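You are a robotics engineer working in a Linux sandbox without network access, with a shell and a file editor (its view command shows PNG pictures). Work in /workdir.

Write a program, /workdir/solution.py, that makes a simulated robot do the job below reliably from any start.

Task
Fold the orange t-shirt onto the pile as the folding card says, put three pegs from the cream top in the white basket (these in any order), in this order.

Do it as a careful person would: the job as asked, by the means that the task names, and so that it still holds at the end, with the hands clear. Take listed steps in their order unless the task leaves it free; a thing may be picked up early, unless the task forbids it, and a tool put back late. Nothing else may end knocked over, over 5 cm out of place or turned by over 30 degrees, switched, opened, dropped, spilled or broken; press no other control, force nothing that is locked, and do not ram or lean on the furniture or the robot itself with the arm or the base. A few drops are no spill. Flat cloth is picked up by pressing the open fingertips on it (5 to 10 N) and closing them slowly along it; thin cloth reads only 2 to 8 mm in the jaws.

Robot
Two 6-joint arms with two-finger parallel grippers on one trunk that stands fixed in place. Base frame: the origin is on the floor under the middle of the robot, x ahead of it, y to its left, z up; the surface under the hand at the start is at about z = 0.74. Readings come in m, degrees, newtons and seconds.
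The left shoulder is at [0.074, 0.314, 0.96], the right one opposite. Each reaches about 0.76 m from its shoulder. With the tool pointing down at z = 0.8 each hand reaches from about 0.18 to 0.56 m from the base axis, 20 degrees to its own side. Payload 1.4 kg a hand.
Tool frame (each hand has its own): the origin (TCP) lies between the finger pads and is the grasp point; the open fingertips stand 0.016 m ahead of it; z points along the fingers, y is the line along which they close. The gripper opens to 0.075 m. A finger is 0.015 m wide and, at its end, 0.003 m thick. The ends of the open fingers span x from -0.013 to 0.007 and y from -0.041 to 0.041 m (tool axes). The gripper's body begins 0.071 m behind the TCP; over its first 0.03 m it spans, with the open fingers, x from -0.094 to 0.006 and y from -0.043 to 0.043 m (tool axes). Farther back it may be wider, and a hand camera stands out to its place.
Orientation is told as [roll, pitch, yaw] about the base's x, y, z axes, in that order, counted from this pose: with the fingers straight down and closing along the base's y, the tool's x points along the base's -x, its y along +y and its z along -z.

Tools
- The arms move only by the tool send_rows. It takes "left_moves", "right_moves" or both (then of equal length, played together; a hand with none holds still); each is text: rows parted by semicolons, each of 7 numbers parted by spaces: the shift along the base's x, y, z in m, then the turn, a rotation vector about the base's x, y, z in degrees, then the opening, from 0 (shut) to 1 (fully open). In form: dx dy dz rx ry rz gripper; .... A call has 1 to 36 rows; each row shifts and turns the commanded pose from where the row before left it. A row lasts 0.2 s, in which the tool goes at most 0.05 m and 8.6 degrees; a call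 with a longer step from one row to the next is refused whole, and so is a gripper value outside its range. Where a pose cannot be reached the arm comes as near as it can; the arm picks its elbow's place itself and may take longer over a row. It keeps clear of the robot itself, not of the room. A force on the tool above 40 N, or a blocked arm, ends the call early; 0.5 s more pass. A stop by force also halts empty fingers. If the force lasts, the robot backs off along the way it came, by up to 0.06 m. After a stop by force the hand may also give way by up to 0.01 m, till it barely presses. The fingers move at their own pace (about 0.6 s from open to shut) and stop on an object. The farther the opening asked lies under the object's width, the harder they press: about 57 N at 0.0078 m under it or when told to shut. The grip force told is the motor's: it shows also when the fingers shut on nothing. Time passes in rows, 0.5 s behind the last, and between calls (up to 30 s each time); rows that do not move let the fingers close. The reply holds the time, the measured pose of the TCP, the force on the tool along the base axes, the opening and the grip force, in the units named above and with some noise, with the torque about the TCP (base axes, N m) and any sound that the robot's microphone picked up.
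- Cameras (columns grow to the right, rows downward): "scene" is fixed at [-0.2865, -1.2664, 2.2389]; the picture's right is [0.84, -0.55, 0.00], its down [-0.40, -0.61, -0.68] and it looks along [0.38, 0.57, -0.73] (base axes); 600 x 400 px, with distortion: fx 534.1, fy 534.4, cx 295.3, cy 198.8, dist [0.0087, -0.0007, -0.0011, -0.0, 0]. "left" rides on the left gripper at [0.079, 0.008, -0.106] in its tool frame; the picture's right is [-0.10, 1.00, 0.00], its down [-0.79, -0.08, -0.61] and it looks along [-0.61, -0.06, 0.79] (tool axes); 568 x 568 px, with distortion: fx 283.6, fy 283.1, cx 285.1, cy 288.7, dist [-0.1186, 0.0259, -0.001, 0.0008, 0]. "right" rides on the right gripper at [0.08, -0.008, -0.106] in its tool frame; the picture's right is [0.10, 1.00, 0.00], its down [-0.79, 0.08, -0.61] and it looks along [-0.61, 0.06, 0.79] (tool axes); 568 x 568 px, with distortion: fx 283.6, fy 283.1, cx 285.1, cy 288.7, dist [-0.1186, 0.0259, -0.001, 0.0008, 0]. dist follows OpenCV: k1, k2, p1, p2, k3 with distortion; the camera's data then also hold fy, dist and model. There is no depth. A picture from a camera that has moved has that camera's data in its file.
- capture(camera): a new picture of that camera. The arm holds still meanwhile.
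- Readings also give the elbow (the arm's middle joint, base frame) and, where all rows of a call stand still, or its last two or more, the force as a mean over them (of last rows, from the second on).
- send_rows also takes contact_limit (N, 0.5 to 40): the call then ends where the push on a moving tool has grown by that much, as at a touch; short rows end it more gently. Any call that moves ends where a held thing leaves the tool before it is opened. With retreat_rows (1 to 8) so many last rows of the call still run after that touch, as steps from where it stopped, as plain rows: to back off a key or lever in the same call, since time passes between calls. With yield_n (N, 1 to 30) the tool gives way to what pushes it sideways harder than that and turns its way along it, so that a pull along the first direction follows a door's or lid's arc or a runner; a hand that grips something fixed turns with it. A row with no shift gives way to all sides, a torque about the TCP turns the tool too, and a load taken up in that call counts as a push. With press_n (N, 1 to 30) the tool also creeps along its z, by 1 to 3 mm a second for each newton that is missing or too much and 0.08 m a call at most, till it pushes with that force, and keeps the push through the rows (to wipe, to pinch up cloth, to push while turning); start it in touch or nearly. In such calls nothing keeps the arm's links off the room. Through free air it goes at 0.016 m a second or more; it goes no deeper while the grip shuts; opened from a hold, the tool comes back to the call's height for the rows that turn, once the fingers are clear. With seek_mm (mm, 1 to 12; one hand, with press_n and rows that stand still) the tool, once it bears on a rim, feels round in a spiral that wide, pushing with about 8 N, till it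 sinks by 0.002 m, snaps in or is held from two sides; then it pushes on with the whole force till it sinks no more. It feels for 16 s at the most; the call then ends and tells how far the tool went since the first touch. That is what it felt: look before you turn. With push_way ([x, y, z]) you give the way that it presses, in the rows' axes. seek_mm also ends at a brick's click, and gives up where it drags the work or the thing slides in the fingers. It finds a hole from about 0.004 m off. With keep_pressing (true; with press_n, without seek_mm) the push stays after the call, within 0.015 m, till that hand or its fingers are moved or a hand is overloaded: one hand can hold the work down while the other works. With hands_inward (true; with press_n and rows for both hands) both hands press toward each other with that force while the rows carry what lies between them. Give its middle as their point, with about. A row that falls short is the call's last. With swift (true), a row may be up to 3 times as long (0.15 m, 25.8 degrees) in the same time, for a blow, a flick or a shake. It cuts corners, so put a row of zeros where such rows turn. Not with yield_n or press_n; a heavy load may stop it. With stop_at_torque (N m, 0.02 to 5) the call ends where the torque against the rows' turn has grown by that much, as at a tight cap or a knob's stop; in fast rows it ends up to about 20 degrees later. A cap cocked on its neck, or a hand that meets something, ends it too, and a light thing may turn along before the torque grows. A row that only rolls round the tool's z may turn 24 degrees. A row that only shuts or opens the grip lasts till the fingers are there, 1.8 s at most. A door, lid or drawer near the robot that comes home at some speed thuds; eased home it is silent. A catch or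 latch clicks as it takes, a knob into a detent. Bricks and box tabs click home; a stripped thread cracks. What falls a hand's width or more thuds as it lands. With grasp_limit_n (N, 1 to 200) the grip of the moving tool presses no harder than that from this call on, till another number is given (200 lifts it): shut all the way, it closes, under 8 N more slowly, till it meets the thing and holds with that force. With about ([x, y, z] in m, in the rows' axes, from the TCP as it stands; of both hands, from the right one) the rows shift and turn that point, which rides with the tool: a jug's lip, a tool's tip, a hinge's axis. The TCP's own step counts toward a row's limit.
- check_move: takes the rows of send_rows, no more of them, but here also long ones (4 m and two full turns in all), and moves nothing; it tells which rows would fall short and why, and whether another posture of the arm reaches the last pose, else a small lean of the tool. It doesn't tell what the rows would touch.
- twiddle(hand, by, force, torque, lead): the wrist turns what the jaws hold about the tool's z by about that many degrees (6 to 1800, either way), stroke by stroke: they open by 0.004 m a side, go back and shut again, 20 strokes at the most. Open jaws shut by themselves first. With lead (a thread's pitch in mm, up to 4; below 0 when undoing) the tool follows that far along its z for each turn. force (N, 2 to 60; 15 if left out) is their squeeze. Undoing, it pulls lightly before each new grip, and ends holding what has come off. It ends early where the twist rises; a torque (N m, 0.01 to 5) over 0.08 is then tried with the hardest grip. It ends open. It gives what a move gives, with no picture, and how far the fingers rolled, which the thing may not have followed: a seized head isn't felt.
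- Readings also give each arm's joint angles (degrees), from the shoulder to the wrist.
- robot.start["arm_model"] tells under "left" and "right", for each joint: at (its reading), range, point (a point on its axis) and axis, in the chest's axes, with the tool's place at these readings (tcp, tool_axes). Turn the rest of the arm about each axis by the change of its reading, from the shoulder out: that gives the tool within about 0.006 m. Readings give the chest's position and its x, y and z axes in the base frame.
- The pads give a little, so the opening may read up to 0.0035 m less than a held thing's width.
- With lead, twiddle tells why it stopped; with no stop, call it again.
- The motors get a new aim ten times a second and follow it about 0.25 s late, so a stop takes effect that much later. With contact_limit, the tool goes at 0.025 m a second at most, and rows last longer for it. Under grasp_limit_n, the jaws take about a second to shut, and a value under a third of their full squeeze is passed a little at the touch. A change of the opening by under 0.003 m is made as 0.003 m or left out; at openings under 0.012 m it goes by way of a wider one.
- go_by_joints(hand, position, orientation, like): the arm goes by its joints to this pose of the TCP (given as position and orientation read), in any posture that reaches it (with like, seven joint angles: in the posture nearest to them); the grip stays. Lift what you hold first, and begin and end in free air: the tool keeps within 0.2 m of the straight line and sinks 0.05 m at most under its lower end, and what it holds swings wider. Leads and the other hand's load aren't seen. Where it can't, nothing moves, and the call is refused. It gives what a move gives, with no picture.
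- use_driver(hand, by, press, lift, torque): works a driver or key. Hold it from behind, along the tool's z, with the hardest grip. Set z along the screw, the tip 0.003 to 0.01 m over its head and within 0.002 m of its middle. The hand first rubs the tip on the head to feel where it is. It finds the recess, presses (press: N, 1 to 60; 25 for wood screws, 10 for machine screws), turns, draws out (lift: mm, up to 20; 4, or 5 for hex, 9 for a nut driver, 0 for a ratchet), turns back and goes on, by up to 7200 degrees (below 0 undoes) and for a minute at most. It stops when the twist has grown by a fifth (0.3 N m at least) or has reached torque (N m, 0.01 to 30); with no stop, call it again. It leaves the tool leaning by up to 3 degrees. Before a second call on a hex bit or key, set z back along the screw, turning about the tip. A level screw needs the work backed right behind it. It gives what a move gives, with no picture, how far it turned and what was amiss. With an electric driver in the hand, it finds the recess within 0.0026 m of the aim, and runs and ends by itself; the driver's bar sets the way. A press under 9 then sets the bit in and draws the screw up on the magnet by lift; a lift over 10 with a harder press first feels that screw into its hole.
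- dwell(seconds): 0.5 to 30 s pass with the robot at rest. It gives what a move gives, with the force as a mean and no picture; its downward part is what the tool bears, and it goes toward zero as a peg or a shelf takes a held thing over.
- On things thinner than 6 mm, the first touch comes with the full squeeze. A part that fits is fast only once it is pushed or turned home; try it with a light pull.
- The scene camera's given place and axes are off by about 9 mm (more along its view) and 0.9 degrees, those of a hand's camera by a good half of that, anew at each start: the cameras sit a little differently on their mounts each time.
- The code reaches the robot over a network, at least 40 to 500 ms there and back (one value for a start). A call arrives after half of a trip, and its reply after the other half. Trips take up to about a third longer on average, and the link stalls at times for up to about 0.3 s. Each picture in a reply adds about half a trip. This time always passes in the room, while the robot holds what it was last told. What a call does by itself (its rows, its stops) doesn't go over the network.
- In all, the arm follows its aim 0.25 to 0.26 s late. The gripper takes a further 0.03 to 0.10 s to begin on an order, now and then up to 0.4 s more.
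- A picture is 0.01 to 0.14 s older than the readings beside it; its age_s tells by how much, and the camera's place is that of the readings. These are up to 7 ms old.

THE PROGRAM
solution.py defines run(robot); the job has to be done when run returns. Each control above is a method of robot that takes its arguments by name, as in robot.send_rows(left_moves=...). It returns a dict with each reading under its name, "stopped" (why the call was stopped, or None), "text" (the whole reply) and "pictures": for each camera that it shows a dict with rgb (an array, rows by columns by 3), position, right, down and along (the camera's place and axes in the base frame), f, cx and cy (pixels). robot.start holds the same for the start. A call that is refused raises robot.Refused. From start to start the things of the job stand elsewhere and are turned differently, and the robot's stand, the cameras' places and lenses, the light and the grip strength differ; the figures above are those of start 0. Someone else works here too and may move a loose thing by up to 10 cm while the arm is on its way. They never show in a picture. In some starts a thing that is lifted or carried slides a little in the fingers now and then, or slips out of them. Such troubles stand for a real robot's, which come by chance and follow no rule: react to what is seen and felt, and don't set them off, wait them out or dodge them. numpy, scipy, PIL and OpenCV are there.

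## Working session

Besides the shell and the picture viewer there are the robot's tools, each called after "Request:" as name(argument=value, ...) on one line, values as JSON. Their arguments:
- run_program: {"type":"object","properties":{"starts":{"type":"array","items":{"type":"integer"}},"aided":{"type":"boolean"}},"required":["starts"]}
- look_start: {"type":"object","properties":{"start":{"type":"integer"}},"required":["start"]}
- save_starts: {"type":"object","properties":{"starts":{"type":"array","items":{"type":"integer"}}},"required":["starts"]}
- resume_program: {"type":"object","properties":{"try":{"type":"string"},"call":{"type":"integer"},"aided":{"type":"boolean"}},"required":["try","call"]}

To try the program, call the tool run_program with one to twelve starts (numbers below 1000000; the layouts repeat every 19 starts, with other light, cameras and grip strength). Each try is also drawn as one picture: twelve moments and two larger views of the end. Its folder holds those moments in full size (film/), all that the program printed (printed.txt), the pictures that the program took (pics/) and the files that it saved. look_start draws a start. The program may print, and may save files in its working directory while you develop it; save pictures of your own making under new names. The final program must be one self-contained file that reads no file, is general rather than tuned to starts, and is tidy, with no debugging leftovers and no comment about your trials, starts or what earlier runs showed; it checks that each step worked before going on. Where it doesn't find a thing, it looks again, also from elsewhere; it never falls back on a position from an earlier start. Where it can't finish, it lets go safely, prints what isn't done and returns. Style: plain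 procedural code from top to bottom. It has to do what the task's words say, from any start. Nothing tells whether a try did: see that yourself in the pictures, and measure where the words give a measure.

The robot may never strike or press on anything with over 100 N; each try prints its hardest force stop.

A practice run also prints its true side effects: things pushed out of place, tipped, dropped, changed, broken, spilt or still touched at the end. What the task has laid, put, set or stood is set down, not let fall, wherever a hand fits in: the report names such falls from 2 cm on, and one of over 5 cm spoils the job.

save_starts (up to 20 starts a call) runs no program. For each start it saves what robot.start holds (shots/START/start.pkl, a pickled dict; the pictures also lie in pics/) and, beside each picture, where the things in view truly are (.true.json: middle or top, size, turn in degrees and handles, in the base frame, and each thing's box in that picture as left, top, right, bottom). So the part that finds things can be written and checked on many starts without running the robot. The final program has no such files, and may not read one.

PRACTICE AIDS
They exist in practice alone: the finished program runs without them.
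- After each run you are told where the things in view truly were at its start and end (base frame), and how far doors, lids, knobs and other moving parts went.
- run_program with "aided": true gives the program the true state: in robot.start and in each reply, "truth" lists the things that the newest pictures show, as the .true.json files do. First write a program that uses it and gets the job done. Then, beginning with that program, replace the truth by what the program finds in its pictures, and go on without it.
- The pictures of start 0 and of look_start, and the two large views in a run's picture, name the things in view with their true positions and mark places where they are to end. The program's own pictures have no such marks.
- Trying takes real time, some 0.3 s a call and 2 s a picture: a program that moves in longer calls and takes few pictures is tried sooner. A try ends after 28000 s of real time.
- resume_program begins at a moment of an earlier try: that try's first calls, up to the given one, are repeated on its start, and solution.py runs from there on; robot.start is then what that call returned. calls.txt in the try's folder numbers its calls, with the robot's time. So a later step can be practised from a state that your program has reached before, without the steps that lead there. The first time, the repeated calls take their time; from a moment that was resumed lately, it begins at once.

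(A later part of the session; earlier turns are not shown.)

```bash
cd /workdir; ls runs | tail -20; cat top.py obs.py tr.py mock.py hm.py; ls runs/013_start94 runs/013_start94/film; cat runs/013_start94/say.txt | cut -c1-220 | tail -70
```

```text
009_start22
009_start4
009_start42
009_start60
009_start80
009_start98
010_start0
011_start16
011_start18
011_start37
011_start56
011_start6
011_start75
012_start1
013_start113
013_start17
013_start19
013_start35
013_start41
013_start94
# top.py out cols cell tags runs... : mosaic top view of all views with a tag (fingers masked)
import sys,pickle,os
from core import *
XR=eval(os.environ.get('XR','(0.17,0.62)'));YR=eval(os.environ.get('YR','(-0.28,0.3)'));Z=float(os.environ.get('Z',.748))
out,nc,cell=sys.argv[1],int(sys.argv[2]),float(sys.argv[3]);T=[]
for run in sys.argv[5:]:
    S=pickle.load(open(run+'/shots.pkl','rb'))
    for tag in sys.argv[4].split(','):
        G=grid(np.zeros(3),XR,YR,cell); best=np.full(G.shape[:2],-1e9); im=np.zeros(G.shape[:2]+(3,),np.uint8)
        for t,v in S:
            if t!=tag: continue
            c=sample(v,v['rgb'],G,Z); dark=cv2.dilate((c.max(-1)<70).astype(np.uint8),np.ones((5,5)))
            sc=-np.linalg.norm(G-v['place'][:2],axis=-1)-dark*5; m=sc>best; im[m]=c[m]; best[m]=sc[m]
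        im=np.ascontiguousarray(im[::-1,::-1]); cv2.putText(im,run.split('start')[-1]+' '+tag,(3,13),0,0.45,(0,255,255),1); T.append(im)
while len(T)%nc: T.append(T[0]*0)
cv2.imwrite(out,np.vstack([np.hstack(T[i:i+nc]) for i in range(0,len(T),nc)])[:,:,::-1])
# obs.py out cols zoom y0,y1,x0,x1 tags runs... : upright crops of hand-camera shots
import sys,pickle
from core import *
out,nc,z=sys.argv[1],int(sys.argv[2]),float(sys.argv[3]); y0,y1,x0,x1=map(int,sys.argv[4].split(',')); T=[]
for run in sys.argv[6:]:
    S=pickle.load(open(run+'/shots.pkl','rb'))
    for sp in sys.argv[5].split(','):
        tag,_,cam=sp.partition(':')
        for t,v in S:
            if t==tag and v['name']!='scene' and (not cam or v['name']==cam):
                im=np.ascontiguousarray(cv2.resize(v['rgb'][::-1,::-1][y0:y1,x0:x1],None,fx=z,fy=z,interpolation=cv2.INTER_CUBIC))
                cv2.putText(im,run.split('start')[-1]+' '+t+' '+v['name'][0],(3,13),0,0.45,(0,255,255),1); T.append(im)
while len(T)%nc: T.append(T[0]*0)
cv2.imwrite(out,np.vstack([np.hstack(T[i:i+nc]) for i in range(0,len(T),nc)])[:,:,::-1])
# tr.py runs... : truth of the shirt at each mark and at the end
import pickle,sys,re,numpy as np
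for run in sys.argv[1:]:
    L=pickle.load(open(run+'/log.pkl','rb')); marks=dict(re.findall(r'MARK (\w+) call (\d+)',open(run+'/say.txt').read())); marks['end']=len(L)-1
    o=[]
    for tag,n in marks.items():
        for a,b,c in L[:int(n)+1][::-1]:
            T=[t for t in c.get('truth',[]) if t['name']=='orange t-shirt' and 'centre' in t]
            if T: t=T[0]; o.append(f"{tag} {1000*(t['centre'][2]-.74):.0f}/{1000*(t['top_z']-.74):.0f}"); break
    print(run[-9:],' | '.join(o),'open',t['lies_open'])
# kinematic mock: python3 mock.py startnumber...  (runs solution.py in /tmp/mock_startN)
import sys,os,pickle,copy,importlib.util,shutil
import core as C
from core import *
from lay import things,tframe
class Refused(Exception): pass
class Mock:
    Refused=Refused
    def __init__(s,n):
        s.start=pickle.load(open(f'/workdir/shots/{n%19}/start.pkl','rb')); os.chdir('/workdir'); s.things=things(n%19)
        s.arm={h:make_arm(s.start,h) for h in HANDS}; s.pose={h:read_pose(s.start,h) for h in HANDS}; s.grip={h:1. for h in HANDS}; s.t=0
        s.cam={h:(s.pose[h][1].T@(np.array(p['position'])-s.pose[h][0]), s.pose[h][1].T@np.array([p['right'],p['down'],p['along']]).T) for h in HANDS for p in [s.start['pictures'][h]]}
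        s.shirt=[tframe(t) for t in s.things if 'own_corners' in t][0]
        s.q={h:read_joints(s.start,h) for h in HANDS}; s.start['truth']=s.things
    def ik(s,h,pose):
        a=s.arm[h]; q,room=inverse(a,pose[0]+TIP*pose[1][:,2],pose[1]); q[3]-=WRIST_SAG*np.sin(np.sum((q-SQUARE_ARM)[1:4])); return q,room
    def reply(s,text=''):
        r={'t':round(s.t,1),'stopped':None,'text':text,'pictures':{}}
        for h in HANDS:
            q=np.zeros(7); q[JOINTS]=np.degrees(s.q[h]); p,a=forward(s.arm[h],s.q[h])[:2]
            r.update({h+'_position':list(np.round(p,4)),h+'_orientation':list(Rotation.from_matrix(a@DOWN).as_euler('xyz',degrees=True)),h+'_force':[0,0,max(0,(CLOTH-(p+TIP*a[:,2])[2])/(0.0062*np.linalg.norm(p[:2]-s.arm[h]['base'])))],h+'_width':max(0.003,s.grip[h]*.075),h+'_gripper_force':50,h+'_joint angles':list(q)})
        return r
    def send_rows(s,**kw):
        text=''
        for h in HANDS:
            if h+'_moves' not in kw: continue
            rows=np.array([[float(x) for x in r.split()] for r in kw[h+'_moves'].split(';')]); assert len(rows)<=36
            for i,r in enumerate(rows):
                assert np.linalg.norm(r[:3])<=.05 and np.linalg.norm(r[3:6])<=8.6 and 0<=r[6]<=1,r
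                s.pose[h]=(s.pose[h][0]+r[:3],turn(np.radians(r[3:6]))@s.pose[h][1]); s.grip[h]=r[6]
                q,room=s.ik(h,s.pose[h]); s.q[h]=q
                if room<-0.005: text+=f'\n{h} out of reach row {i} room {room:.3f} q {np.degrees(q).round()}'
        s.t+=.2*len(rows)+.5
        if text: print('  REACH',round(s.t,1),text.split('\n')[1])
        return s.reply(text)
    def capture(s,camera):
        p=dict(s.start['pictures'][camera])
        if camera in HANDS:
            t,a=forward(s.arm[camera],s.q[camera])[:2]; A=a@s.cam[camera][1]; p.update(position=t+a@s.cam[camera][0],right=A[:,0],down=A[:,1],along=A[:,2])
            t,a=true_forward(s.arm[camera],s.q[camera])[:2]; v=dict(p,place=t+a@s.cam[camera][0],axes=a@s.cam[camera][1])
            im=np.full((568,568,3),(170,165,150),np.uint8)
            P=to_world(s.shirt,np.vstack([np.linspace(a,b,20) for a,b in zip(OUTLINE,np.roll(OUTLINE,-1,0))])); px=project(v,np.c_[P,np.full(len(P),CLOTH)])
            cv2.fillPoly(im,[np.round(px[px[:,0]>-999]*8).astype(np.int32)],(200,120,20),shift=3); p['rgb']=im
        return {'pictures':{camera:p},'text':'','stopped':None}
for n in map(int,sys.argv[1:]):
    m=Mock(n); d=f'/tmp/mock_start{n}'; shutil.rmtree(d,ignore_errors=True); os.makedirs(d); os.chdir(d)
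    spec=importlib.util.spec_from_file_location('sol','/workdir/solution.py'); M=importlib.util.module_from_spec(spec); spec.loader.exec_module(M)
    if hasattr(M,'mock_patch'): M.mock_patch(m)
    print('start',n); M.run(m); print('  t',round(m.t,1))
# hm.py out tag runs... : plane-sweep height map around the truth's shirt middle; env R (half size), BASE (z of what it lies on)
import sys,pickle,os
from core import *
def height_map(V,frame,R,z0,z1,cell=0.0015,win=9):
    G=grid(frame,(-R,R),(-R,R),cell); zs=np.arange(z0,z1,.001); C=[]
    ims=[]
    for v in V:
        g=v['rgb'].astype(np.float32)[...,:2].mean(-1); dark=cv2.dilate(((v['rgb'].max(-1)<75)&(np.ptp(v['rgb'].astype(int),axis=-1)<25)).astype(np.uint8),np.ones((5,5)))
        ims.append((np.log(cv2.GaussianBlur(g,(0,0),.6)+5),(1-dark).astype(np.float32)))
    for z in zs:
        P=[]
        for v,(g,m) in zip(V,ims):
            a=sample(v,g,G,z); w=sample(v,m,G,z)>.99; a=(a-cv2.GaussianBlur(a,(0,0),2.5))*w; a=a/np.sqrt(cv2.GaussianBlur(a*a,(0,0),2.5)+1e-5); P.append((a,w))
        s=sum(P[i][0]*P[j][0] for i in range(len(P)) for j in range(i)); n=sum((P[i][1]&P[j][1])*1. for i in range(len(P)) for j in range(i))
        C.append(cv2.GaussianBlur((s/np.maximum(n,1)).astype(np.float32),(0,0),win/3))
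    C=np.array(C); C=(C+np.roll(C,1,0)+np.roll(C,-1,0))/3
    H=cv2.medianBlur(zs[C.argmax(0)].astype(np.float32),5); Q=C.max(0)
    cols=[cv2.remap(v['rgb'],*np.moveaxis(project(v,np.dstack([G,H])).astype(np.float32),-1,0),cv2.INTER_LINEAR) for v in V]
    return H,Q,cols,G
if __name__=='__main__':
  R=float(os.environ.get('R',.16)); T=[]
  for run in sys.argv[3:]:
    S=pickle.load(open(run+'/shots.pkl','rb'))
    for tag in sys.argv[2].split(','):
        V=[v for t,v in S if t==tag and v['name']!='scene']
        if not V: continue
        base=.782 if tag.startswith('done') else .74
        P=np.vstack([on_level(v,sight_lines(v,np.argwhere(orange_mask(v)[::4,::4]>0)[:,::-1]*4.),base+.02) for v in V[:1]]); 
        st=pickle.load(open(run+'/mark_half.pkl','rb'))
        f=st[1]['pile'] if base>.75 else np.r_[to_world(st[2]['shirt'],[.11,0]),st[2]['shirt'][2]]
        H,Q,cols,G=height_map(V,f,R,base-.006,base+.07)
        h=cv2.applyColorMap(np.clip((H-base)/.06*255,0,255).astype(np.uint8),cv2.COLORMAP_TURBO)[...,::-1].copy(); h[Q<.22]//=4
        n=H.shape[0]; core=(slice(n//2-55,n//2+55),slice(n//2-45,n//2+45)); good=Q[core]>.22
        print(run[-8:],tag,'pct',np.round((np.percentile(H[core][good],[5,25,50,75,95,99])-base)*1000),good.mean().round(2))
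        for im in (cols[0],h):
            im=np.ascontiguousarray(cv2.resize(im[::-1,::-1],None,fx=1.45,fy=1.45)); c=im.shape[0]//2; k=1.45/.0015
            cv2.rectangle(im,(int(c-.0945*k),int(c-.1145*k)),(int(c+.0945*k),int(c+.1145*k)),(255,255,255))
            cv2.putText(im,run.split('start')[-1]+' '+tag,(3,13),0,0.45,(0,255,255),1); T.append(im)
  nc=6
  while len(T)%nc: T.append(T[0]*0)
  cv2.imwrite(sys.argv[1],np.vstack([np.hstack(T[i:i+nc]) for i in range(0,len(T),nc)])[:,:,::-1])
runs/013_start94:
calls.txt
film
film.png
log.pkl
mark_far.pkl
mark_half.pkl
mark_near.pkl
mark_slid.pkl
mark_survey.pkl
mark_turned.pkl
pics
printed.txt
say.txt
shots.pkl
solution.py

runs/013_start94/film:
00_0s.png
01_7s.png
02_20s.png
03_38s.png
04_53s.png
05_67s.png
06_89s.png
07_104s.png
08_121s.png
09_135s.png
10_152s.png
11_169s.png
grasp left 0.0 0.0 lean 0 yaw -90
grasp right 0.0 0.28 lean 0 yaw 74
  #40 send_rows [] t=67.2 wall=386 stop=None | l [0.474, 0.078, 0.7751] F[-2.3, 0.3, 1.3] w0.0361 0.0 | r [0.5654, -0.2435, 0.7702] F[-7.3, -2.7, 1.8] w0.0359 0.1
above l [ 1.9 -0.1 10. ] rot [-0.7  0.1 -0.3] r [-1.7 -2.9  8.9] rot [0.3 0.4 1.2]
  #41 send_rows [] t=68.2 wall=388 stop=None | l [0.4743, 0.077, 0.7728] F[1.4, 0.0, 0.9] w0.0361 0.1 | r [0.5716, -0.2401, 0.7709] F[-9.0, -2.5, 1.0] w0.0359 0.1
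  #42 send_rows [] t=69.8 wall=399 stop=None | l [0.4745, 0.0765, 0.7593] F[-1.0, 0.0, 10.1] w0.0361 0.1 | r [0.5719, -0.2396, 0.7571] F[-7.2, -1.5, 9.1] w0.0363 0.8
bear {'left': -1.0999999999999996, 'right': -0.09999999999999964}
down l [ 2.2 -1.  -5.8] rot [-1.2 -0.2 -0.2] r [ 4.7  1.4 -4.8] rot [0.7 0.4 0.7]
  #43 send_rows [] t=81.4 wall=525 stop=None | l [0.4765, 0.0759, 0.7589] F[-4.6, 3.3, 8.7] w0.0038 18.0 | r [0.5751, -0.2399, 0.7575] F[4.1, 1.2, 11.2] w0.0027 11.4
pinched {'left': 0.0038, 'right': 0.0027} l [ 4.8 -1.5 -6.1] rot [-1.8 -0.3 -0.1] r [ 7.9  1.2 -4.4] rot [1.5 0.8 0.5]
  #44 send_rows [] t=85.3 wall=565 stop=None | l [0.3955, 0.0773, 0.7659] F[2.2, -2.1, 0.2] w0.0038 17.2 | r [0.337, -0.2395, 0.7786] F[0.9, 0.6, 0.1] w0.0027 11.2
end l [2.2 0.2 1.9] rot [-0.2  0.2  0.5] r [ 3.  -0.1  0.9] rot [ 0.5  0.2 -0.2]
  #45 send_rows [] t=86.4 wall=575 stop=None | l [0.3949, 0.077, 0.7645] F[2.2, -1.9, 1.1] w0.0038 17.6 | r [0.335, -0.2396, 0.7767] F[1.7, -0.6, 0.3] w0.0027 10.9
settled l [ 1.3 -0.   0.3] rot [-0.2  0.1  0.4] r [ 0.5 -0.4 -0.8] rot [ 0.4  0.3 -0.2]
  #46 send_rows [] t=88.6 wall=594 stop=None | l [0.3562, 0.0798, 0.797] F[-0.1, 0.7, -1.4] w0.0228 0.0 | r [0.2938, -0.2395, 0.8111] F[-0.5, -0.5, -2.1] w0.0226 0.0
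  #47 send_rows [] t=92.1 wall=606 stop=None | l [0.3004, 0.0041, 0.9653] F[0.4, 0.4, -2.1] w0.0747 0.0 | r [0.3054, -0.2577, 0.9692] F[0.4, 0.9, -1.7] w0.0747 0.1
FAR [0.0962 0.066 ] [0.0822 0.1153] None
MARK far call 49
MARK far call 49
folding place (np.float64(0.43000000000000005), array([ 0.2413, -0.1286,  0.15  ]))
  #50 send_rows [] t=97.6 wall=617 stop=None | l [0.3285, 0.0331, 0.7783] F[0.3, 0.1, 1.5] w0.008 0.1 | r [0.3489, -0.1836, 0.7707] F[0.6, -0.5, 1.8] w0.0078 0.2
above l [3.8 1.2 9.3] rot [-0.8 -0.  -0.7] r [ 0.9 -2.3  4.5] rot [ 0.2 -0.2 -0.1]
  #51 send_rows [] t=98.6 wall=627 stop=None | l [0.326, 0.0297, 0.7762] F[1.7, -0.4, 0.9] w0.008 0.1 | r [0.3514, -0.1798, 0.7703] F[-0.4, -0.7, 1.2] w0.0078 0.1
  #52 send_rows [] t=100.1 wall=638 stop=None | l [0.3257, 0.0295, 0.7615] F[0.9, 0.2, 2.3] w0.008 0.5 | r [0.3521, -0.1792, 0.7615] F[0.0, -0.7, 5.5] w0.0078 0.0
bear {'left': 1.7000000000000002, 'right': -1.5}
down l [ 0.9 -2.2 -7.3] rot [-1.1 -0.3 -0. ] r [ 4.3  2.1 -4.8] rot [-0.3 -0.8 -0.2]
  #53 send_rows [] t=104.4 wall=688 stop=None | l [0.3059, -0.0577, 0.7617] F[-3.7, 7.0, 4.1] w0.008 0.0 | r [0.5248, -0.1061, 0.762] F[1.3, -0.8, 4.6] w0.0078 0.1 left hand out of reach, approached as far as the arm can
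slid l [0. 0. 0.] rot [0. 0. 0.] r [0. 0. 0.] rot [0. 0. 0.]
slid l [0. 0. 0.] rot [0. 0. 0.] r [0. 0. 0.] rot [0. 0. 0.]
  #54 send_rows [] t=105.4 wall=702 stop=None | l [0.3059, -0.0576, 0.7623] F[-3.1, 6.4, 2.6] w0.008 0.1 | r [0.5247, -0.1062, 0.7656] F[-5.6, -4.2, 0.5] w0.0078 0.1 left hand out of reach, approached as far as the arm c
  #55 send_rows [] t=107.9 wall=725 stop=None | l [0.3822, 0.0273, 0.9584] F[-0.7, 0.7, -0.6] w0.075 0.1 | r [0.3961, -0.2214, 0.9702] F[2.6, 0.3, 1.6] w0.0747 0.2
TURNED [   4.2911   94.6448 -511.7491] [0.0928 0.0892] [0.0931 0.089 ]
MARK turned call 57
  #58 send_rows [] t=113.0 wall=736 stop=None | l [0.2903, 0.0294, 0.7658] F[0.8, 1.1, 2.5] w0.0359 0.2 | r [0.2406, -0.0877, 0.7699] F[0.4, -0.7, 4.5] w0.0357 0.1
above l [-2.6 -0.9  1.4] rot [-0.   1.4 -1.2] r [-1.7  4.9 -0.1] rot [ 0.4  0.8 -0.8]
  #59 send_rows [] t=114.1 wall=746 stop=None | l [0.2929, 0.0277, 0.7658] F[-0.9, 1.7, 1.6] w0.0359 0.1 | r [0.2443, -0.0867, 0.77] F[-0.7, 1.5, 3.3] w0.0357 0.0
  #60 send_rows [] t=115.8 wall=762 stop=stopped in row 3 (right hand): the force on the tool passed its limit at 40 N (the readings are from after the stop); the commanded pose is now the measured one | l [0.3058, 0.009
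bear {'left': 5.2, 'right': 3.3}
  #61 send_rows [] t=116.9 wall=771 stop=None | l [0.306, 0.0096, 0.7616] F[-0.8, 2.0, 6.7] w0.0359 0.1 | r [0.2621, -0.0687, 0.7696] F[-2.0, -2.6, 9.2] w0.0357 0.0
bear {'left': 2.3, 'right': -0.1999999999999993}
  #62 send_rows [] t=118.0 wall=780 stop=None | l [0.3064, 0.0091, 0.7611] F[-2.3, 4.4, 10.8] w0.0359 0.1 | r [0.2631, -0.069, 0.7695] F[-1.5, -4.4, 8.7] w0.0357 0.0
bear {'left': -1.8000000000000007, 'right': 0.3000000000000007}
down l [ 14.3 -21.9  -3.2] rot [-3.7 -2.2  1.2] r [22.3 25.2 -1.6] rot [ 3.  -5.7 -2.8]
  #63 send_rows [] t=121.0 wall=814 stop=None | l [0.3192, 0.0037, 0.7625] F[0.3, 2.3, 7.9] w0.0046 56.0 | r [0.268, -0.0659, 0.7715] F[-0.9, -2.7, 6.8] w0.0032 56.0
pinched {'left': 0.0046, 'right': 0.0032} l [ 27.6 -27.3  -2.2] rot [-6.6 -2.5  2.2] r [27.3 28.1 -0.1] rot [ 3.8 -6.9 -2.9]
  #64 send_rows [] t=126.4 wall=875 stop=None | l [0.6201, -0.0931, 0.7816] F[-8.5, 4.4, 1.8] w0.0044 56.1 | r [0.5963, -0.2337, 0.7827] F[-6.1, 1.2, 1.5] w0.0032 55.9
half end l [-10.3  -2.2   6.2] rot [ 1.6  0.2 -0.9] r [-3.5  4.5  7.1] rot [-0.4  0.1  0.3]
  #65 send_rows [] t=127.4 wall=887 stop=None | l [0.633, -0.0963, 0.7811] F[-9.7, 3.8, 1.3] w0.0044 56.0 | r [0.6039, -0.2373, 0.779] F[-8.0, 1.6, 0.6] w0.0032 56.1
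  #67 send_rows [] t=130.2 wall=915 stop=None | l [0.6595, -0.0984, 0.8041] F[-5.0, 2.9, 0.2] w0.0224 0.1 | r [0.6371, -0.2519, 0.8123] F[-2.9, 0.0, -0.6] w0.0222 0.1
  #68 send_rows [] t=134.4 wall=924 stop=None | l [0.4989, 0.0, 0.9586] F[0.1, 0.1, -2.4] w0.075 0.1 | r [0.5163, -0.2702, 0.9657] F[2.7, -0.1, -1.4] w0.075 0.1
PACKET [4.2159 3.7335 7.3675] 209
MARK half call 70
  #71 send_rows [] t=138.4 wall=932 stop=None | l [0.4649, 0.1052, 0.8586] F[3.0, -2.0, 0.9] w0.075 0.0
  #72 send_rows [] t=141.5 wall=935 stop=None | r [0.462, -0.0969, 0.8439] F[-0.1, 0.4, 2.5] w0.0549 0.1 right hand out of reach, approached as far as the arm can: row 11 (row 11: the arm would meet the other arm; short 
scoop r [0. 0. 0.] rot [0. 0. 0.]
  #74 send_rows [] t=143.1 wall=938 stop=None | r [0.4655, -0.0954, 0.8467] F[0.6, -0.3, 3.2] w0.0509 0.0 right hand out of reach, approached as far as the arm can: row 1 (row 1: the arm would meet the other arm; short b
SCOOPED 0.0509 [0.6, -0.3, 3.2]
  #76 send_rows [] t=146.2 wall=943 stop=None | r [0.5324, -0.13, 1.0523] F[-5.8, -2.3, -2.4] w0.0 43.3
  #78 send_rows [] t=152.3 wall=951 stop=None | r [0.5441, -0.5882, 1.0404] F[-7.0, 3.9, -3.6] w0.0 42.8
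  #79 send_rows [] t=153.3 wall=953 stop=None | r [0.559, -0.5931, 1.0433] F[-6.8, 4.0, -4.1] w0.0 43.0
over pile r [ 6.5 -7.5  1.1] rot [-0.8  0.1 -1.8]
lay lean 0.8
  #81 send_rows [] t=157.6 wall=959 stop=None | r [0.345, -0.6048, 0.806] F[-0.3, -0.3, 2.2] w0.0 43.3
  #82 send_rows [] t=158.7 wall=960 stop=None | r [0.343, -0.5953, 0.8004] F[0.4, -2.3, 0.4] w0.0 43.8
laid r [-2.   1.4 -7. ] rot [ 0.9  1.1 -1.2]
  #84 send_rows [] t=161.4 wall=968 stop=None | r [0.3145, -0.5957, 0.8702] F[0.3, -0.5, -0.8] w0.0485 0.0
  #85 send_rows [] t=165.0 wall=973 stop=None | r [0.4355, -0.5947, 0.9622] F[-5.3, 5.2, -2.2] w0.0726 0.1
  #87 send_rows [] t=166.7 wall=976 stop=None | r [0.4387, -0.5501, 0.9423] F[2.8, -1.3, 0.1] w0.0726 0.0
  #89 send_rows [] t=168.7 wall=980 stop=None | r [0.4255, -0.6405, 0.9634] F[-6.1, 5.1, -1.9] w0.0726 0.0
DONE -0.0010000000000000009
```

View /workdir/v/lay.png

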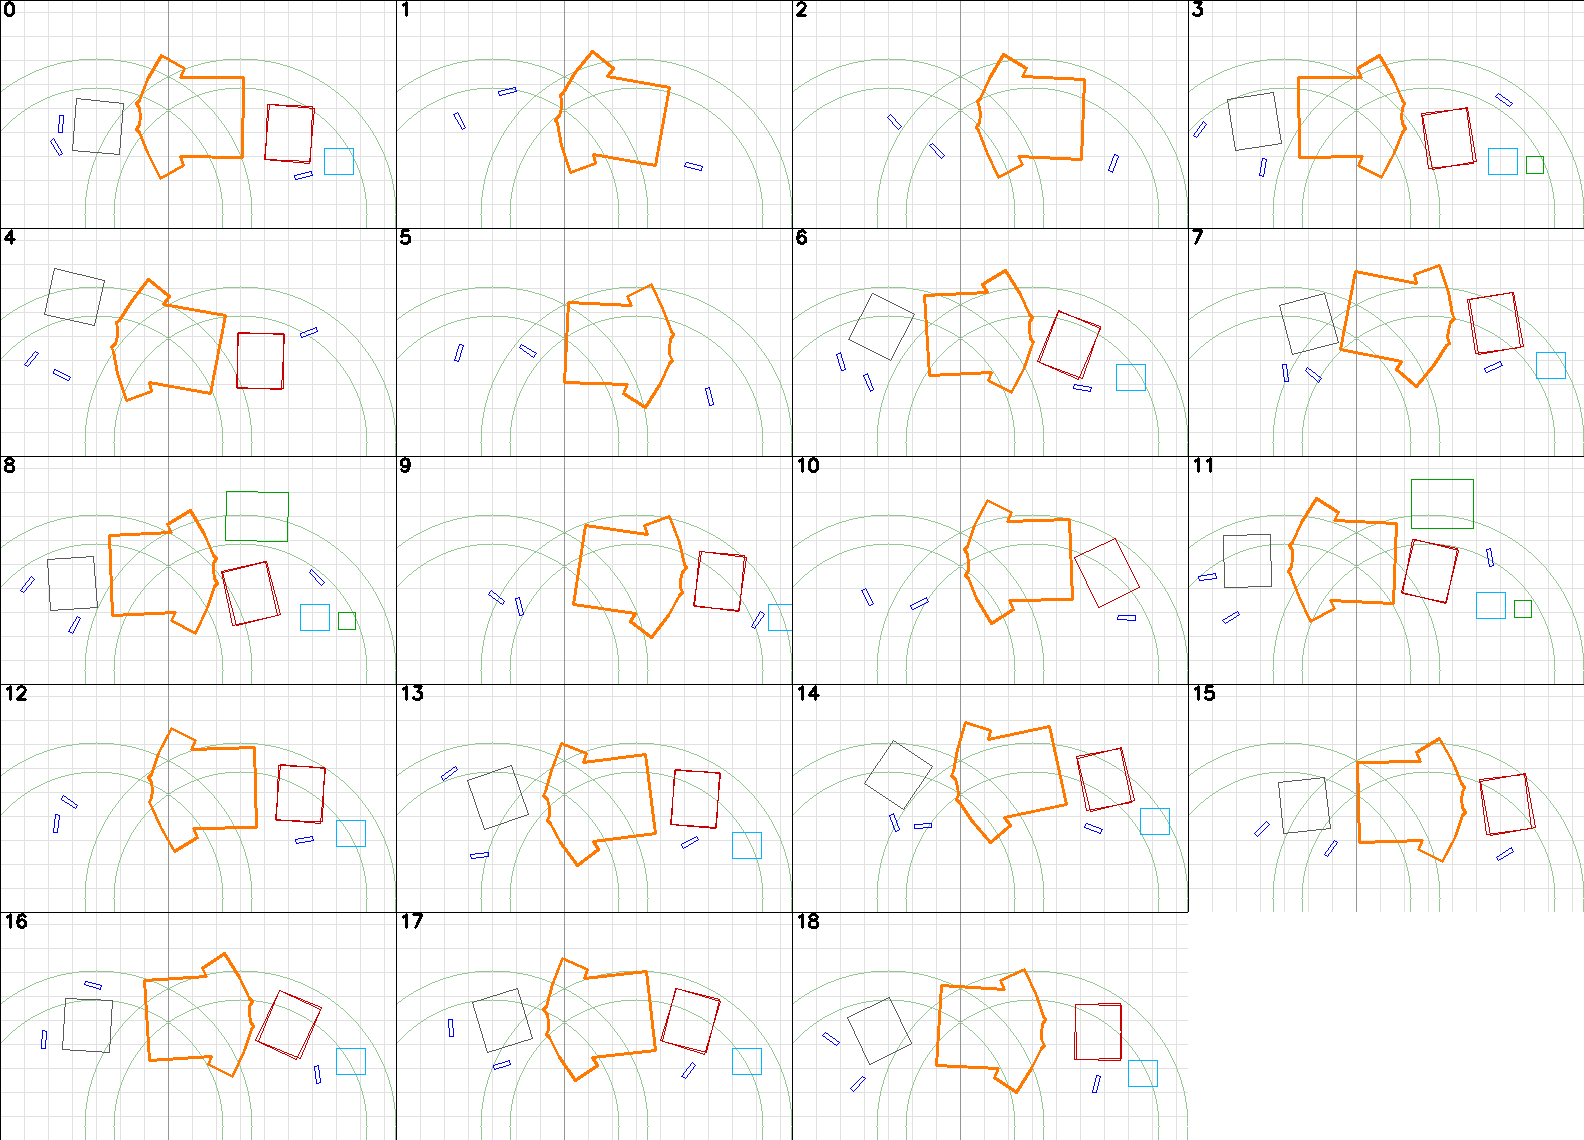

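```bash
cd /workdir; cat e11.py; head -c 2500 runs/012_start1/say.txt; for s in 19 35 41 113 17; do echo == $s; grep -A12 "folding place" runs/013_start$s/say.txt | grep -E "folding|#" | cut -c1-330 | head -6; done; python3 tr.py runs/013_*
```

```text
def ask(job, paths):
    rows = {}
    for hand, path in paths.items():
        poses = [job[hand]["command"]] + [command_for(job[hand], t, a) for t, a in path]
        rows[hand + "_moves"] = row_text([np.r_[b[0] - a[0], np.degrees(turn_vector(b[1] @ a[1].T)), 0.48] for a, b in zip(poses, poses[1:])])
    return job["robot"].check_move(**rows)["text"][:260]

def run(robot):
    job = begin(robot)
    visit(job, {"left": ([0.33, 0.08, 0.9], -1.0, 0.1), "right": ([0.33, -0.2, 0.9], 1.0, 0.1)})
    for x, y, a in ((0.231, -0.01, 0), (0.24, -0.13, 0.15), (0.26, -0.28, 0.3)):
      for lean in (0.2, 0.3, 0.4, 0.5):
        strip = np.array([x, y, a])
        paths = {hand: [] for hand in HANDS}
        for u, z in ((0.05, 0.85), (0.014, 0.78), (0.014, 0.742), (0.014, 0.715), (0.03, 0.8), (0.1, 0.84), (0.2, 0.86), (0.3, 0.84), (0.39, 0.76)):
            for hand in HANDS:
                paths[hand].append(within_reach(job, hand, at(to_world(strip, [u, SIDE[hand] * 0.068]), z), tool_axes(a - SIDE[hand] * np.pi / 2, lean), 0.7))
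        say(x, y, a, lean, ask(job, paths))
    visit(job, {"left": ([0.33, 0.3, 0.9], 0, 0.1), "right": ([0.4, -0.1, 0.9], 1.57, 0.1)})
    for x in (0.45, 0.4, 0.35):
        say("scoop", x, ask(job, {"right": [(np.array([x, -0.1, 0.82]), leaning(0, 0.5)), (np.array([x, -0.1, 0.80]), leaning(0, 1.0)), (np.array([x, -0.1, 0.75]), leaning(0, 1.0))]}))
    visit(job, {"right": ([0.4, -0.5, 0.9], -1.57, 0.1)})
    for y in (-0.35, -0.5, -0.6):
      for x in (0.25, 0.3):
        say("lay", x, y, ask(job, {"right": [(np.array([x, y, 0.795]), tool_axes(-1.57, 0, lean)) for lean in np.arange(0, 0.95, 0.1)]}),
            [int(reaches(job, "right", np.array([x, y, 0.795]), tool_axes(-1.57, 0, lean))) for lean in np.arange(0, 0.95, 0.1)])
  #1 send_rows [] t=2.5 wall=3 stop=None | l [0.3308, 0.0851, 0.9222] F[-1.9, 1.8, 0.1] w0.0749 0.1 | r [0.3279, -0.1999, 0.9118] F[3.6, 2.3, 0.8] w0.0749 0.0
0.231 -0.01 0 0.2 left hand would fall short: row 2, 3 (row 2: the arm would meet the other arm; short by 0.025 m and 0.0 degrees; another posture of the arm reaches the last pose)
right hand would fall short: row 1, 2 (row 1: the arm would meet the other arm; short by 0.051 m 
0.231 -0.01 0 0.3 left hand would fall short: row 5, 6 (row 5: the arm would meet the other arm; short by 0.08 m and 0.0 degrees; another posture of the arm reaches the last pose)
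right hand would fall short: row 1, 2, 3, 4 (row 1: the arm would meet the other arm; short by 0.0
0.231 -0.01 0 0.4 every row is in reach
0.231 -0.01 0 0.5 every row is in reach
0.24 -0.13 0.15 0.2 left hand would fall short: row 1, 2 (row 1: the arm would meet the other arm; short by 0.018 m and 3.0 degrees; another posture of the arm reaches the last pose)
right hand would fall short: row 1, 2 (row 1: the arm would meet the other arm; short by 0.004 m 
0.24 -0.13 0.15 0.3 every row is in reach
0.24 -0.13 0.15 0.4 every row is in reach
0.24 -0.13 0.15 0.5 every row is in reach
0.26 -0.28 0.3 0.2 left hand would fall short: row 2, 3 (row 2: the arm would meet the other arm; short by 0.028 m and 2.0 degrees; another posture of the arm reaches the last pose)
right hand would fall short: row 2, 3, 4 (row 2: the arm would meet the other arm; short by 0.058
Traceback (most recent call last):
  File "solution.py", line 1045, in run
    _run(Spy(robot))
    ~~~~^^^^^^^^^^^^
  File "solution.py", line 987, in run
    paths[hand].append(within_reach(job, hand, at(to_world(strip, [u, SIDE[hand] * 0.068]), z), tool_axes(a - SIDE[hand] * np.pi / 2, lean), 0.7))
                       ~~~~~~~~~~~~^^^^^^^^^^^^^^^^^^^^^^^^^^^^^^^^^^^^^^^^^^^^^^^^^^^^^^^^^^^^^^^^^^^^^^^^^^^^^^^^^^^^^^^^^^^^^^^^^^^^^^^^^^^^^^
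  File "solution.py", line 451, in within_reach
    raise Trouble("a place is out of the arm's reach")
<run_path>.Trouble: a place is out of the arm's reach

== 19
folding place (np.float64(0.36000000000000004), array([ 0.231 , -0.0379,  0.    ]))
  #50 send_rows [] t=92.0 wall=633 stop=None | l [0.3312, -0.0473, 0.7813] F[0.6, 0.8, 1.0] w0.0081 0.0 | r [0.307, -0.2602, 0.7707] F[0.3, 0.4, 1.9] w0.0081 0.1
  #51 send_rows [] t=92.8 wall=640 stop=None | l [0.3299, -0.0512, 0.781] F[-0.4, 0.3, 0.9] w0.0081 0.2 | r [0.3107, -0.2573, 0.77] F[0.4, 0.1, 1.2] w0.0081 0.1
  #52 send_rows [] t=94.1 wall=651 stop=None | l [0.3304, -0.0525, 0.7676] F[0.5, 0.4, 3.6] w0.0085 0.4 | r [0.3099, -0.2576, 0.7576] F[0.2, 0.4, 4.3] w0.0081 0.0
  #53 send_rows [] t=98.5 wall=713 stop=None | l [0.5063, -0.0458, 0.7689] F[-8.0, 6.2, 5.2] w0.0081 0.1 | r [0.297, -0.0867, 0.7594] F[-2.9, -3.6, 4.0] w0.0081 0.1 left hand out of reach, approached as far as the arm can: row 18 (row 18: the arm would meet the other arm; short by 0.003 m and 3.0 degrees) right hand out of reach
  #54 send_rows [] t=99.8 wall=728 stop=None | l [0.5029, -0.0415, 0.7799] F[-4.3, 4.0, -0.7] w0.0081 0.0 | r [0.2945, -0.0877, 0.7847] F[0.8, 0.3, -2.4] w0.0081 0.1
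== 35
folding place (np.float64(0.5200000000000001), array([ 0.2554, -0.0485,  0.    ]))
  #60 send_rows [] t=99.2 wall=611 stop=None | l [0.332, 0.0548, 0.775] F[-0.1, 0.6, 1.1] w0.0086 0.0 | r [0.3098, -0.1665, 0.774] F[0.9, 0.5, 2.4] w0.0069 0.0
  #61 send_rows [] t=100.0 wall=615 stop=None | l [0.3309, 0.0554, 0.7731] F[0.3, -0.3, 1.0] w0.0086 0.1 | r [0.3047, -0.1684, 0.7702] F[1.1, 0.1, 0.5] w0.0069 0.1
  #62 send_rows [] t=101.8 wall=629 stop=None | l [0.3316, 0.0546, 0.7591] F[0.5, 0.3, 1.9] w0.0079 0.0 | r [0.3075, -0.1673, 0.761] F[0.5, 0.0, 3.7] w0.0069 0.1
  #63 send_rows [] t=102.6 wall=636 stop=None | l [0.3317, 0.0545, 0.7581] F[0.0, 0.2, 4.4] w0.0079 0.1 | r [0.3075, -0.1673, 0.7609] F[1.6, -1.1, 4.3] w0.0069 0.0
  #64 send_rows [] t=108.0 wall=697 stop=None | l [0.3182, -0.0529, 0.7605] F[-2.5, 5.6, 4.3] w0.0079 0.0 | r [0.5357, -0.0662, 0.7606] F[-1.1, -1.2, 3.8] w0.0069 0.0
== 41
folding place (np.float64(0.3400000000000001), array([ 0.231 ,  0.0136, -0.    ]))
  #50 send_rows [] t=77.7 wall=510 stop=None | l [0.3065, 0.1921, 0.7706] F[-0.4, 0.0, 2.0] w0.0084 0.1 | r [0.3168, -0.0398, 0.7785] F[0.3, 0.7, 1.3] w0.0091 0.1
  #51 send_rows [] t=79.2 wall=524 stop=None | l [0.3092, 0.1898, 0.7699] F[-0.5, 0.9, 1.6] w0.0084 0.0 | r [0.3152, -0.0356, 0.7777] F[0.8, -0.6, 2.0] w0.0072 0.0
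  #52 send_rows [] t=80.4 wall=535 stop=None | l [0.3096, 0.189, 0.7575] F[0.5, 1.4, 2.0] w0.0084 0.7 | r [0.316, -0.035, 0.7635] F[0.5, -0.8, 3.5] w0.0072 0.0
  #53 send_rows [] t=81.2 wall=546 stop=None | l [0.3093, 0.189, 0.7569] F[0.3, 1.5, 5.0] w0.0084 0.1 | r [0.316, -0.035, 0.7634] F[0.2, -0.4, 3.8] w0.0072 0.1
  #54 send_rows [] t=86.2 wall=599 stop=None | l [0.2973, 0.0265, 0.7592] F[-2.4, 5.3, 5.4] w0.0084 0.2 | r [0.5098, 0.0052, 0.7622] F[3.5, 2.1, 7.5] w0.0072 0.0
== 113
folding place (np.float64(0.43000000000000016), array([ 0.2413, -0.1266,  0.15  ]))
  #49 send_rows [] t=83.7 wall=570 stop=None | l [0.3184, 0.0346, 0.7778] F[-0.1, -0.1, 0.9] w0.0079 0.0 | r [0.3467, -0.1833, 0.7724] F[0.0, 0.8, 1.3] w0.0072 0.1
  #50 send_rows [] t=84.5 wall=577 stop=None | l [0.3177, 0.0303, 0.7776] F[0.4, 0.5, 1.7] w0.0079 0.1 | r [0.3488, -0.18, 0.7718] F[0.2, -0.4, 2.3] w0.0072 0.1
  #51 send_rows [] t=85.7 wall=587 stop=None | l [0.3177, 0.0287, 0.7619] F[0.7, -0.2, 1.1] w0.0079 0.1 | r [0.3484, -0.1793, 0.7621] F[1.0, -1.0, 5.4] w0.0072 0.1
  #52 send_rows [] t=86.5 wall=594 stop=None | l [0.3174, 0.0283, 0.761] F[-0.4, 0.5, 5.8] w0.0079 0.5 | r [0.3484, -0.1793, 0.7623] F[0.7, -0.3, 4.6] w0.0072 0.2
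  #53 send_rows [] t=90.8 wall=631 stop=None | l [0.3087, -0.062, 0.7609] F[-3.5, 9.4, 9.5] w0.0077 0.0 | r [0.5329, -0.1089, 0.7664] F[-7.0, -5.5, 1.9] w0.007 0.1 left hand out of reach, approached as far as the arm can: row 18 (row 18: the arm would meet the other arm; short by 0.005 m and 2.0 degrees) right hand out of reach,
== 17
folding place (np.float64(0.43000000000000005), array([ 0.2413, -0.1009,  0.15  ]))
  #56 send_rows [] t=92.5 wall=639 stop=None | l [0.3261, -0.105, 0.7827] F[-0.3, 0.7, 1.2] w0.0072 0.0 | r [0.3483, -0.3281, 0.7707] F[-0.1, 0.1, 0.6] w0.0079 0.1
  #57 send_rows [] t=93.2 wall=645 stop=None | l [0.3218, -0.1023, 0.7745] F[2.5, -1.3, 0.5] w0.0072 0.1 | r [0.3519, -0.3289, 0.7709] F[-0.5, 1.1, 2.2] w0.0079 0.1
  #58 send_rows [] t=94.5 wall=658 stop=None | l [0.3237, -0.1061, 0.7656] F[-0.5, 1.0, 3.4] w0.0072 0.4 | r [0.3524, -0.3291, 0.7612] F[-1.1, 0.5, 6.1] w0.0079 0.1
  #59 send_rows [] t=95.2 wall=667 stop=None | l [0.3237, -0.1061, 0.7654] F[-0.6, 0.2, 4.8] w0.0072 0.3 | r [0.3524, -0.3291, 0.7616] F[-1.1, 1.2, 4.2] w0.0079 0.2
  #60 send_rows [] t=100.5 wall=732 stop=stopped in row 22 (left hand): the arm was blocked (arm near the other arm); the commanded pose is now the measured one | l [0.5316, -0.0481, 0.766] F[1.1, 0.7, 1.6] w0.0072 0.0 | r [0.3209, -0.0919, 0.76] F[0.5, 1.6, 0.4] w0.0079 0.0
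_start113 survey 2/7 | near 5/35 | slid 5/35 | far 7/31 | turned 7/33 | half 12/39 | end 12/39 open 0.29
3_start17 survey 2/7 | near 4/29 | slid 4/29 | far 7/29 | turned 7/29 | half 14/48 | end 63/95 open 0.24
3_start19 survey 2/7 | near 4/32 | slid 4/32 | far 7/46 | turned 7/39 | half 7/38 | end 7/39 open 0.53
3_start35 survey 2/7 | near 4/21 | slid 4/23 | far 6/28 | turned 6/27 | half 6/27 | end 61/114 open 0.22
3_start41 survey 2/7 | near 4/23 | slid 4/22 | far 7/31 | turned 7/31 | half 7/34 | end 63/126 open 0.22
3_start94 survey 2/7 | near 5/38 | slid 5/38 | far 8/41 | turned 7/41 | half 12/41 | end 12/41 open 0.27
```

```bash
cd /workdir; python3 -c "
import pickle
L=pickle.load(open('runs/012_start1/log.pkl','rb'))
n=0
for a,b,c in L:
    if a=='check_move':
        n+=1
        if n in (1,2,30,60): print(c)
print(n)
s=pickle.load(open('shots/0/start.pkl','rb')); print(s['arm_model']['right'])
"; python3 obs.py v/a.png 4 0.9 100,568,60,508 half5 runs/013_start94 runs/013_start113 runs/013_start17; ls runs/013_start17/film
```

```text
{'stopped': None, 'text': 'left hand would fall short: row 2, 3 (row 2: the arm would meet the other arm; short by 0.025 m and 0.0 degrees; another posture of the arm reaches the last pose)\nright hand would fall short: row 1, 2 (row 1: the arm would meet the other arm; short by 0.051 m and 12.0 degrees; another posture of the arm reaches the last pose)', 'left hand would fall short': 'row 2, 3 (row 2: the arm would meet the other arm; short by 0.025 m and 0.0 degrees; another posture of the arm reaches the last pose)', 'right hand would fall short': 'row 1, 2 (row 1: the arm would meet the other arm; short by 0.051 m and 12.0 degrees; another posture of the arm reaches the last pose)', 'truth': [{'name': 'orange t-shirt', 'centre':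 [0.466, -0.179, 0.742], 'corners': [[0.589, -0.437, 0.742], [0.735, -0.111, 0.743], [0.238, -0.021, 0.743], [0.261, -0.378, 0.742]], 'top_z': 0.748, 'own_corners': [[0.589, -0.437, 0.742], [0.261, -0.378, 0.742], [0.238, -0.021, 0.743], [0.735, -0.111, 0.743]], 'lies_open': 1.0, 'neck': [0.502, 0.02, 0.742]}, {'name': 'peg', 'centre': [0.259, -0.539, 0.746], 'size': [0.072, 0.017, 0.012], 'yaw': -105.0, 'tilt': 0, 'foot_top_z': [0.74, 0.752]}, {'name': 'peg', 'centre': [0.449, 0.437, 0.746], 'size': [0.072, 0.017, 0.012], 'yaw': 30.0, 'tilt': 0, 'foot_top_z': [0.74, 0.752]}, {'name': 'peg', 'centre': [0.571, 0.237, 0.746], 'size': [0.072, 0.017, 0.012], 'yaw': 105.0, 'tilt': 0, 'foot_top_z': [0.74, 0.752]}, {'name': 'folded orange t-shirt', 'centre': [0.441, -0.589, 0.75], 'size': [0.189, 0.229, 0.021], 'yaw': -109.0, 'tilt': 0, 'foot_top_z': [0.738, 0.762]}, {'name': 'folded orange t-shirt', 'centre': [0.443, -0.593, 0.771], 'size': [0.189, 0.229, 0.021], 'yaw': -106.0, 'tilt': 0, 'foot_top_z': [0.761, 0.782]}]}
{'stopped': None, 'text': 'left hand would fall short: row 5, 6 (row 5: the arm would meet the other arm; short by 0.08 m and 0.0 degrees; another posture of the arm reaches the last pose)\nright hand would fall short: row 1, 2, 3, 4 (row 1: the arm would meet the other arm; short by 0.015 m and 4.0 degrees; another posture of the arm reaches the last pose)', 'left hand would fall short': 'row 5, 6 (row 5: the arm would meet the other arm; short by 0.08 m and 0.0 degrees; another posture of the arm reaches the last pose)', 'right hand would fall short': 'row 1, 2, 3, 4 (row 1: the arm would meet the other arm; short by 0.015 m and 4.0 degrees; another posture of the arm reaches the last pose)', 'truth': [{'name': 'orange t-shirt', 'centre': [0.466, -0.179, 0.742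], 'corners': [[0.589, -0.437, 0.742], [0.735, -0.111, 0.743], [0.238, -0.021, 0.743], [0.261, -0.378, 0.742]], 'top_z': 0.748, 'own_corners': [[0.589, -0.437, 0.742], [0.261, -0.378, 0.742], [0.238, -0.021, 0.743], [0.735, -0.111, 0.743]], 'lies_open': 1.0, 'neck': [0.502, 0.02, 0.742]}, {'name': 'peg', 'centre': [0.259, -0.539, 0.746], 'size': [0.072, 0.017, 0.012], 'yaw': -105.0, 'tilt': 0, 'foot_top_z': [0.74, 0.752]}, {'name': 'peg', 'centre': [0.449, 0.437, 0.746], 'size': [0.072, 0.017, 0.012], 'yaw': 30.0, 'tilt': 0, 'foot_top_z': [0.74, 0.752]}, {'name': 'peg', 'centre': [0.571, 0.237, 0.746], 'size': [0.072, 0.017, 0.012], 'yaw': 105.0, 'tilt': 0, 'foot_top_z': [0.74, 0.752]}, {'name': 'folded orange t-shirt', 'centre': [0.441, -0.589, 0.75], 'size': [0.189, 0.229, 0.021], 'yaw': -109.0, 'tilt': 0, 'foot_top_z': [0.738, 0.762]}, {'name': 'folded orange t-shirt', 'centre': [0.443, -0.593, 0.771], 'size': [0.189, 0.229, 0.021], 'yaw': -106.0, 'tilt': 0, 'foot_top_z': [0.761, 0.782]}]}
9
{'at': [-23.37, 6.79, 0.0, 91.39, 81.89, 90.52, -22.85], 'range': [[-148.0, 173.0], [-88.0, 118.0], [0.0, 0.0], [2.0, 175.0], [-88.0, 88.0], [2.0, 178.0], [-118.0, 118.0]], 'point': [[0.06, -0.3, -0.0409], [0.0784, -0.3079, 0.0], [0.0784, -0.3079, 0.0], [0.107, -0.3203, 0.2621], [0.3375, -0.4199, 0.2867], [0.3737, -0.4355, 0.2126], [0.3372, -0.4201, 0.1774]], 'axis': [[0.0, 0.0, 1.0], [0.3967, 0.918, 0.0], [0.0, 0.0, 0.0], [0.3967, 0.918, 0.0], [0.3967, 0.918, 0.0], [-0.918, 0.3967, 0.0013], [-0.0048, -0.0078, -1.0]], 'slides': [False, False, False, False, False, False, False], 'tcp': [0.2926, -0.4208, 0.0466], 'tool_axes': [[-0.9999, 0.0091, 0.0047], [0.009, 0.9999, -0.0078], [-0.0048, -0.0078, -1.0]]}
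00_0s.png
01_11s.png
02_31s.png
03_44s.png
04_55s.png
05_70s.png
06_92s.png
07_109s.png
08_121s.png
09_128s.png
10_153s.png
11_167s.png
```

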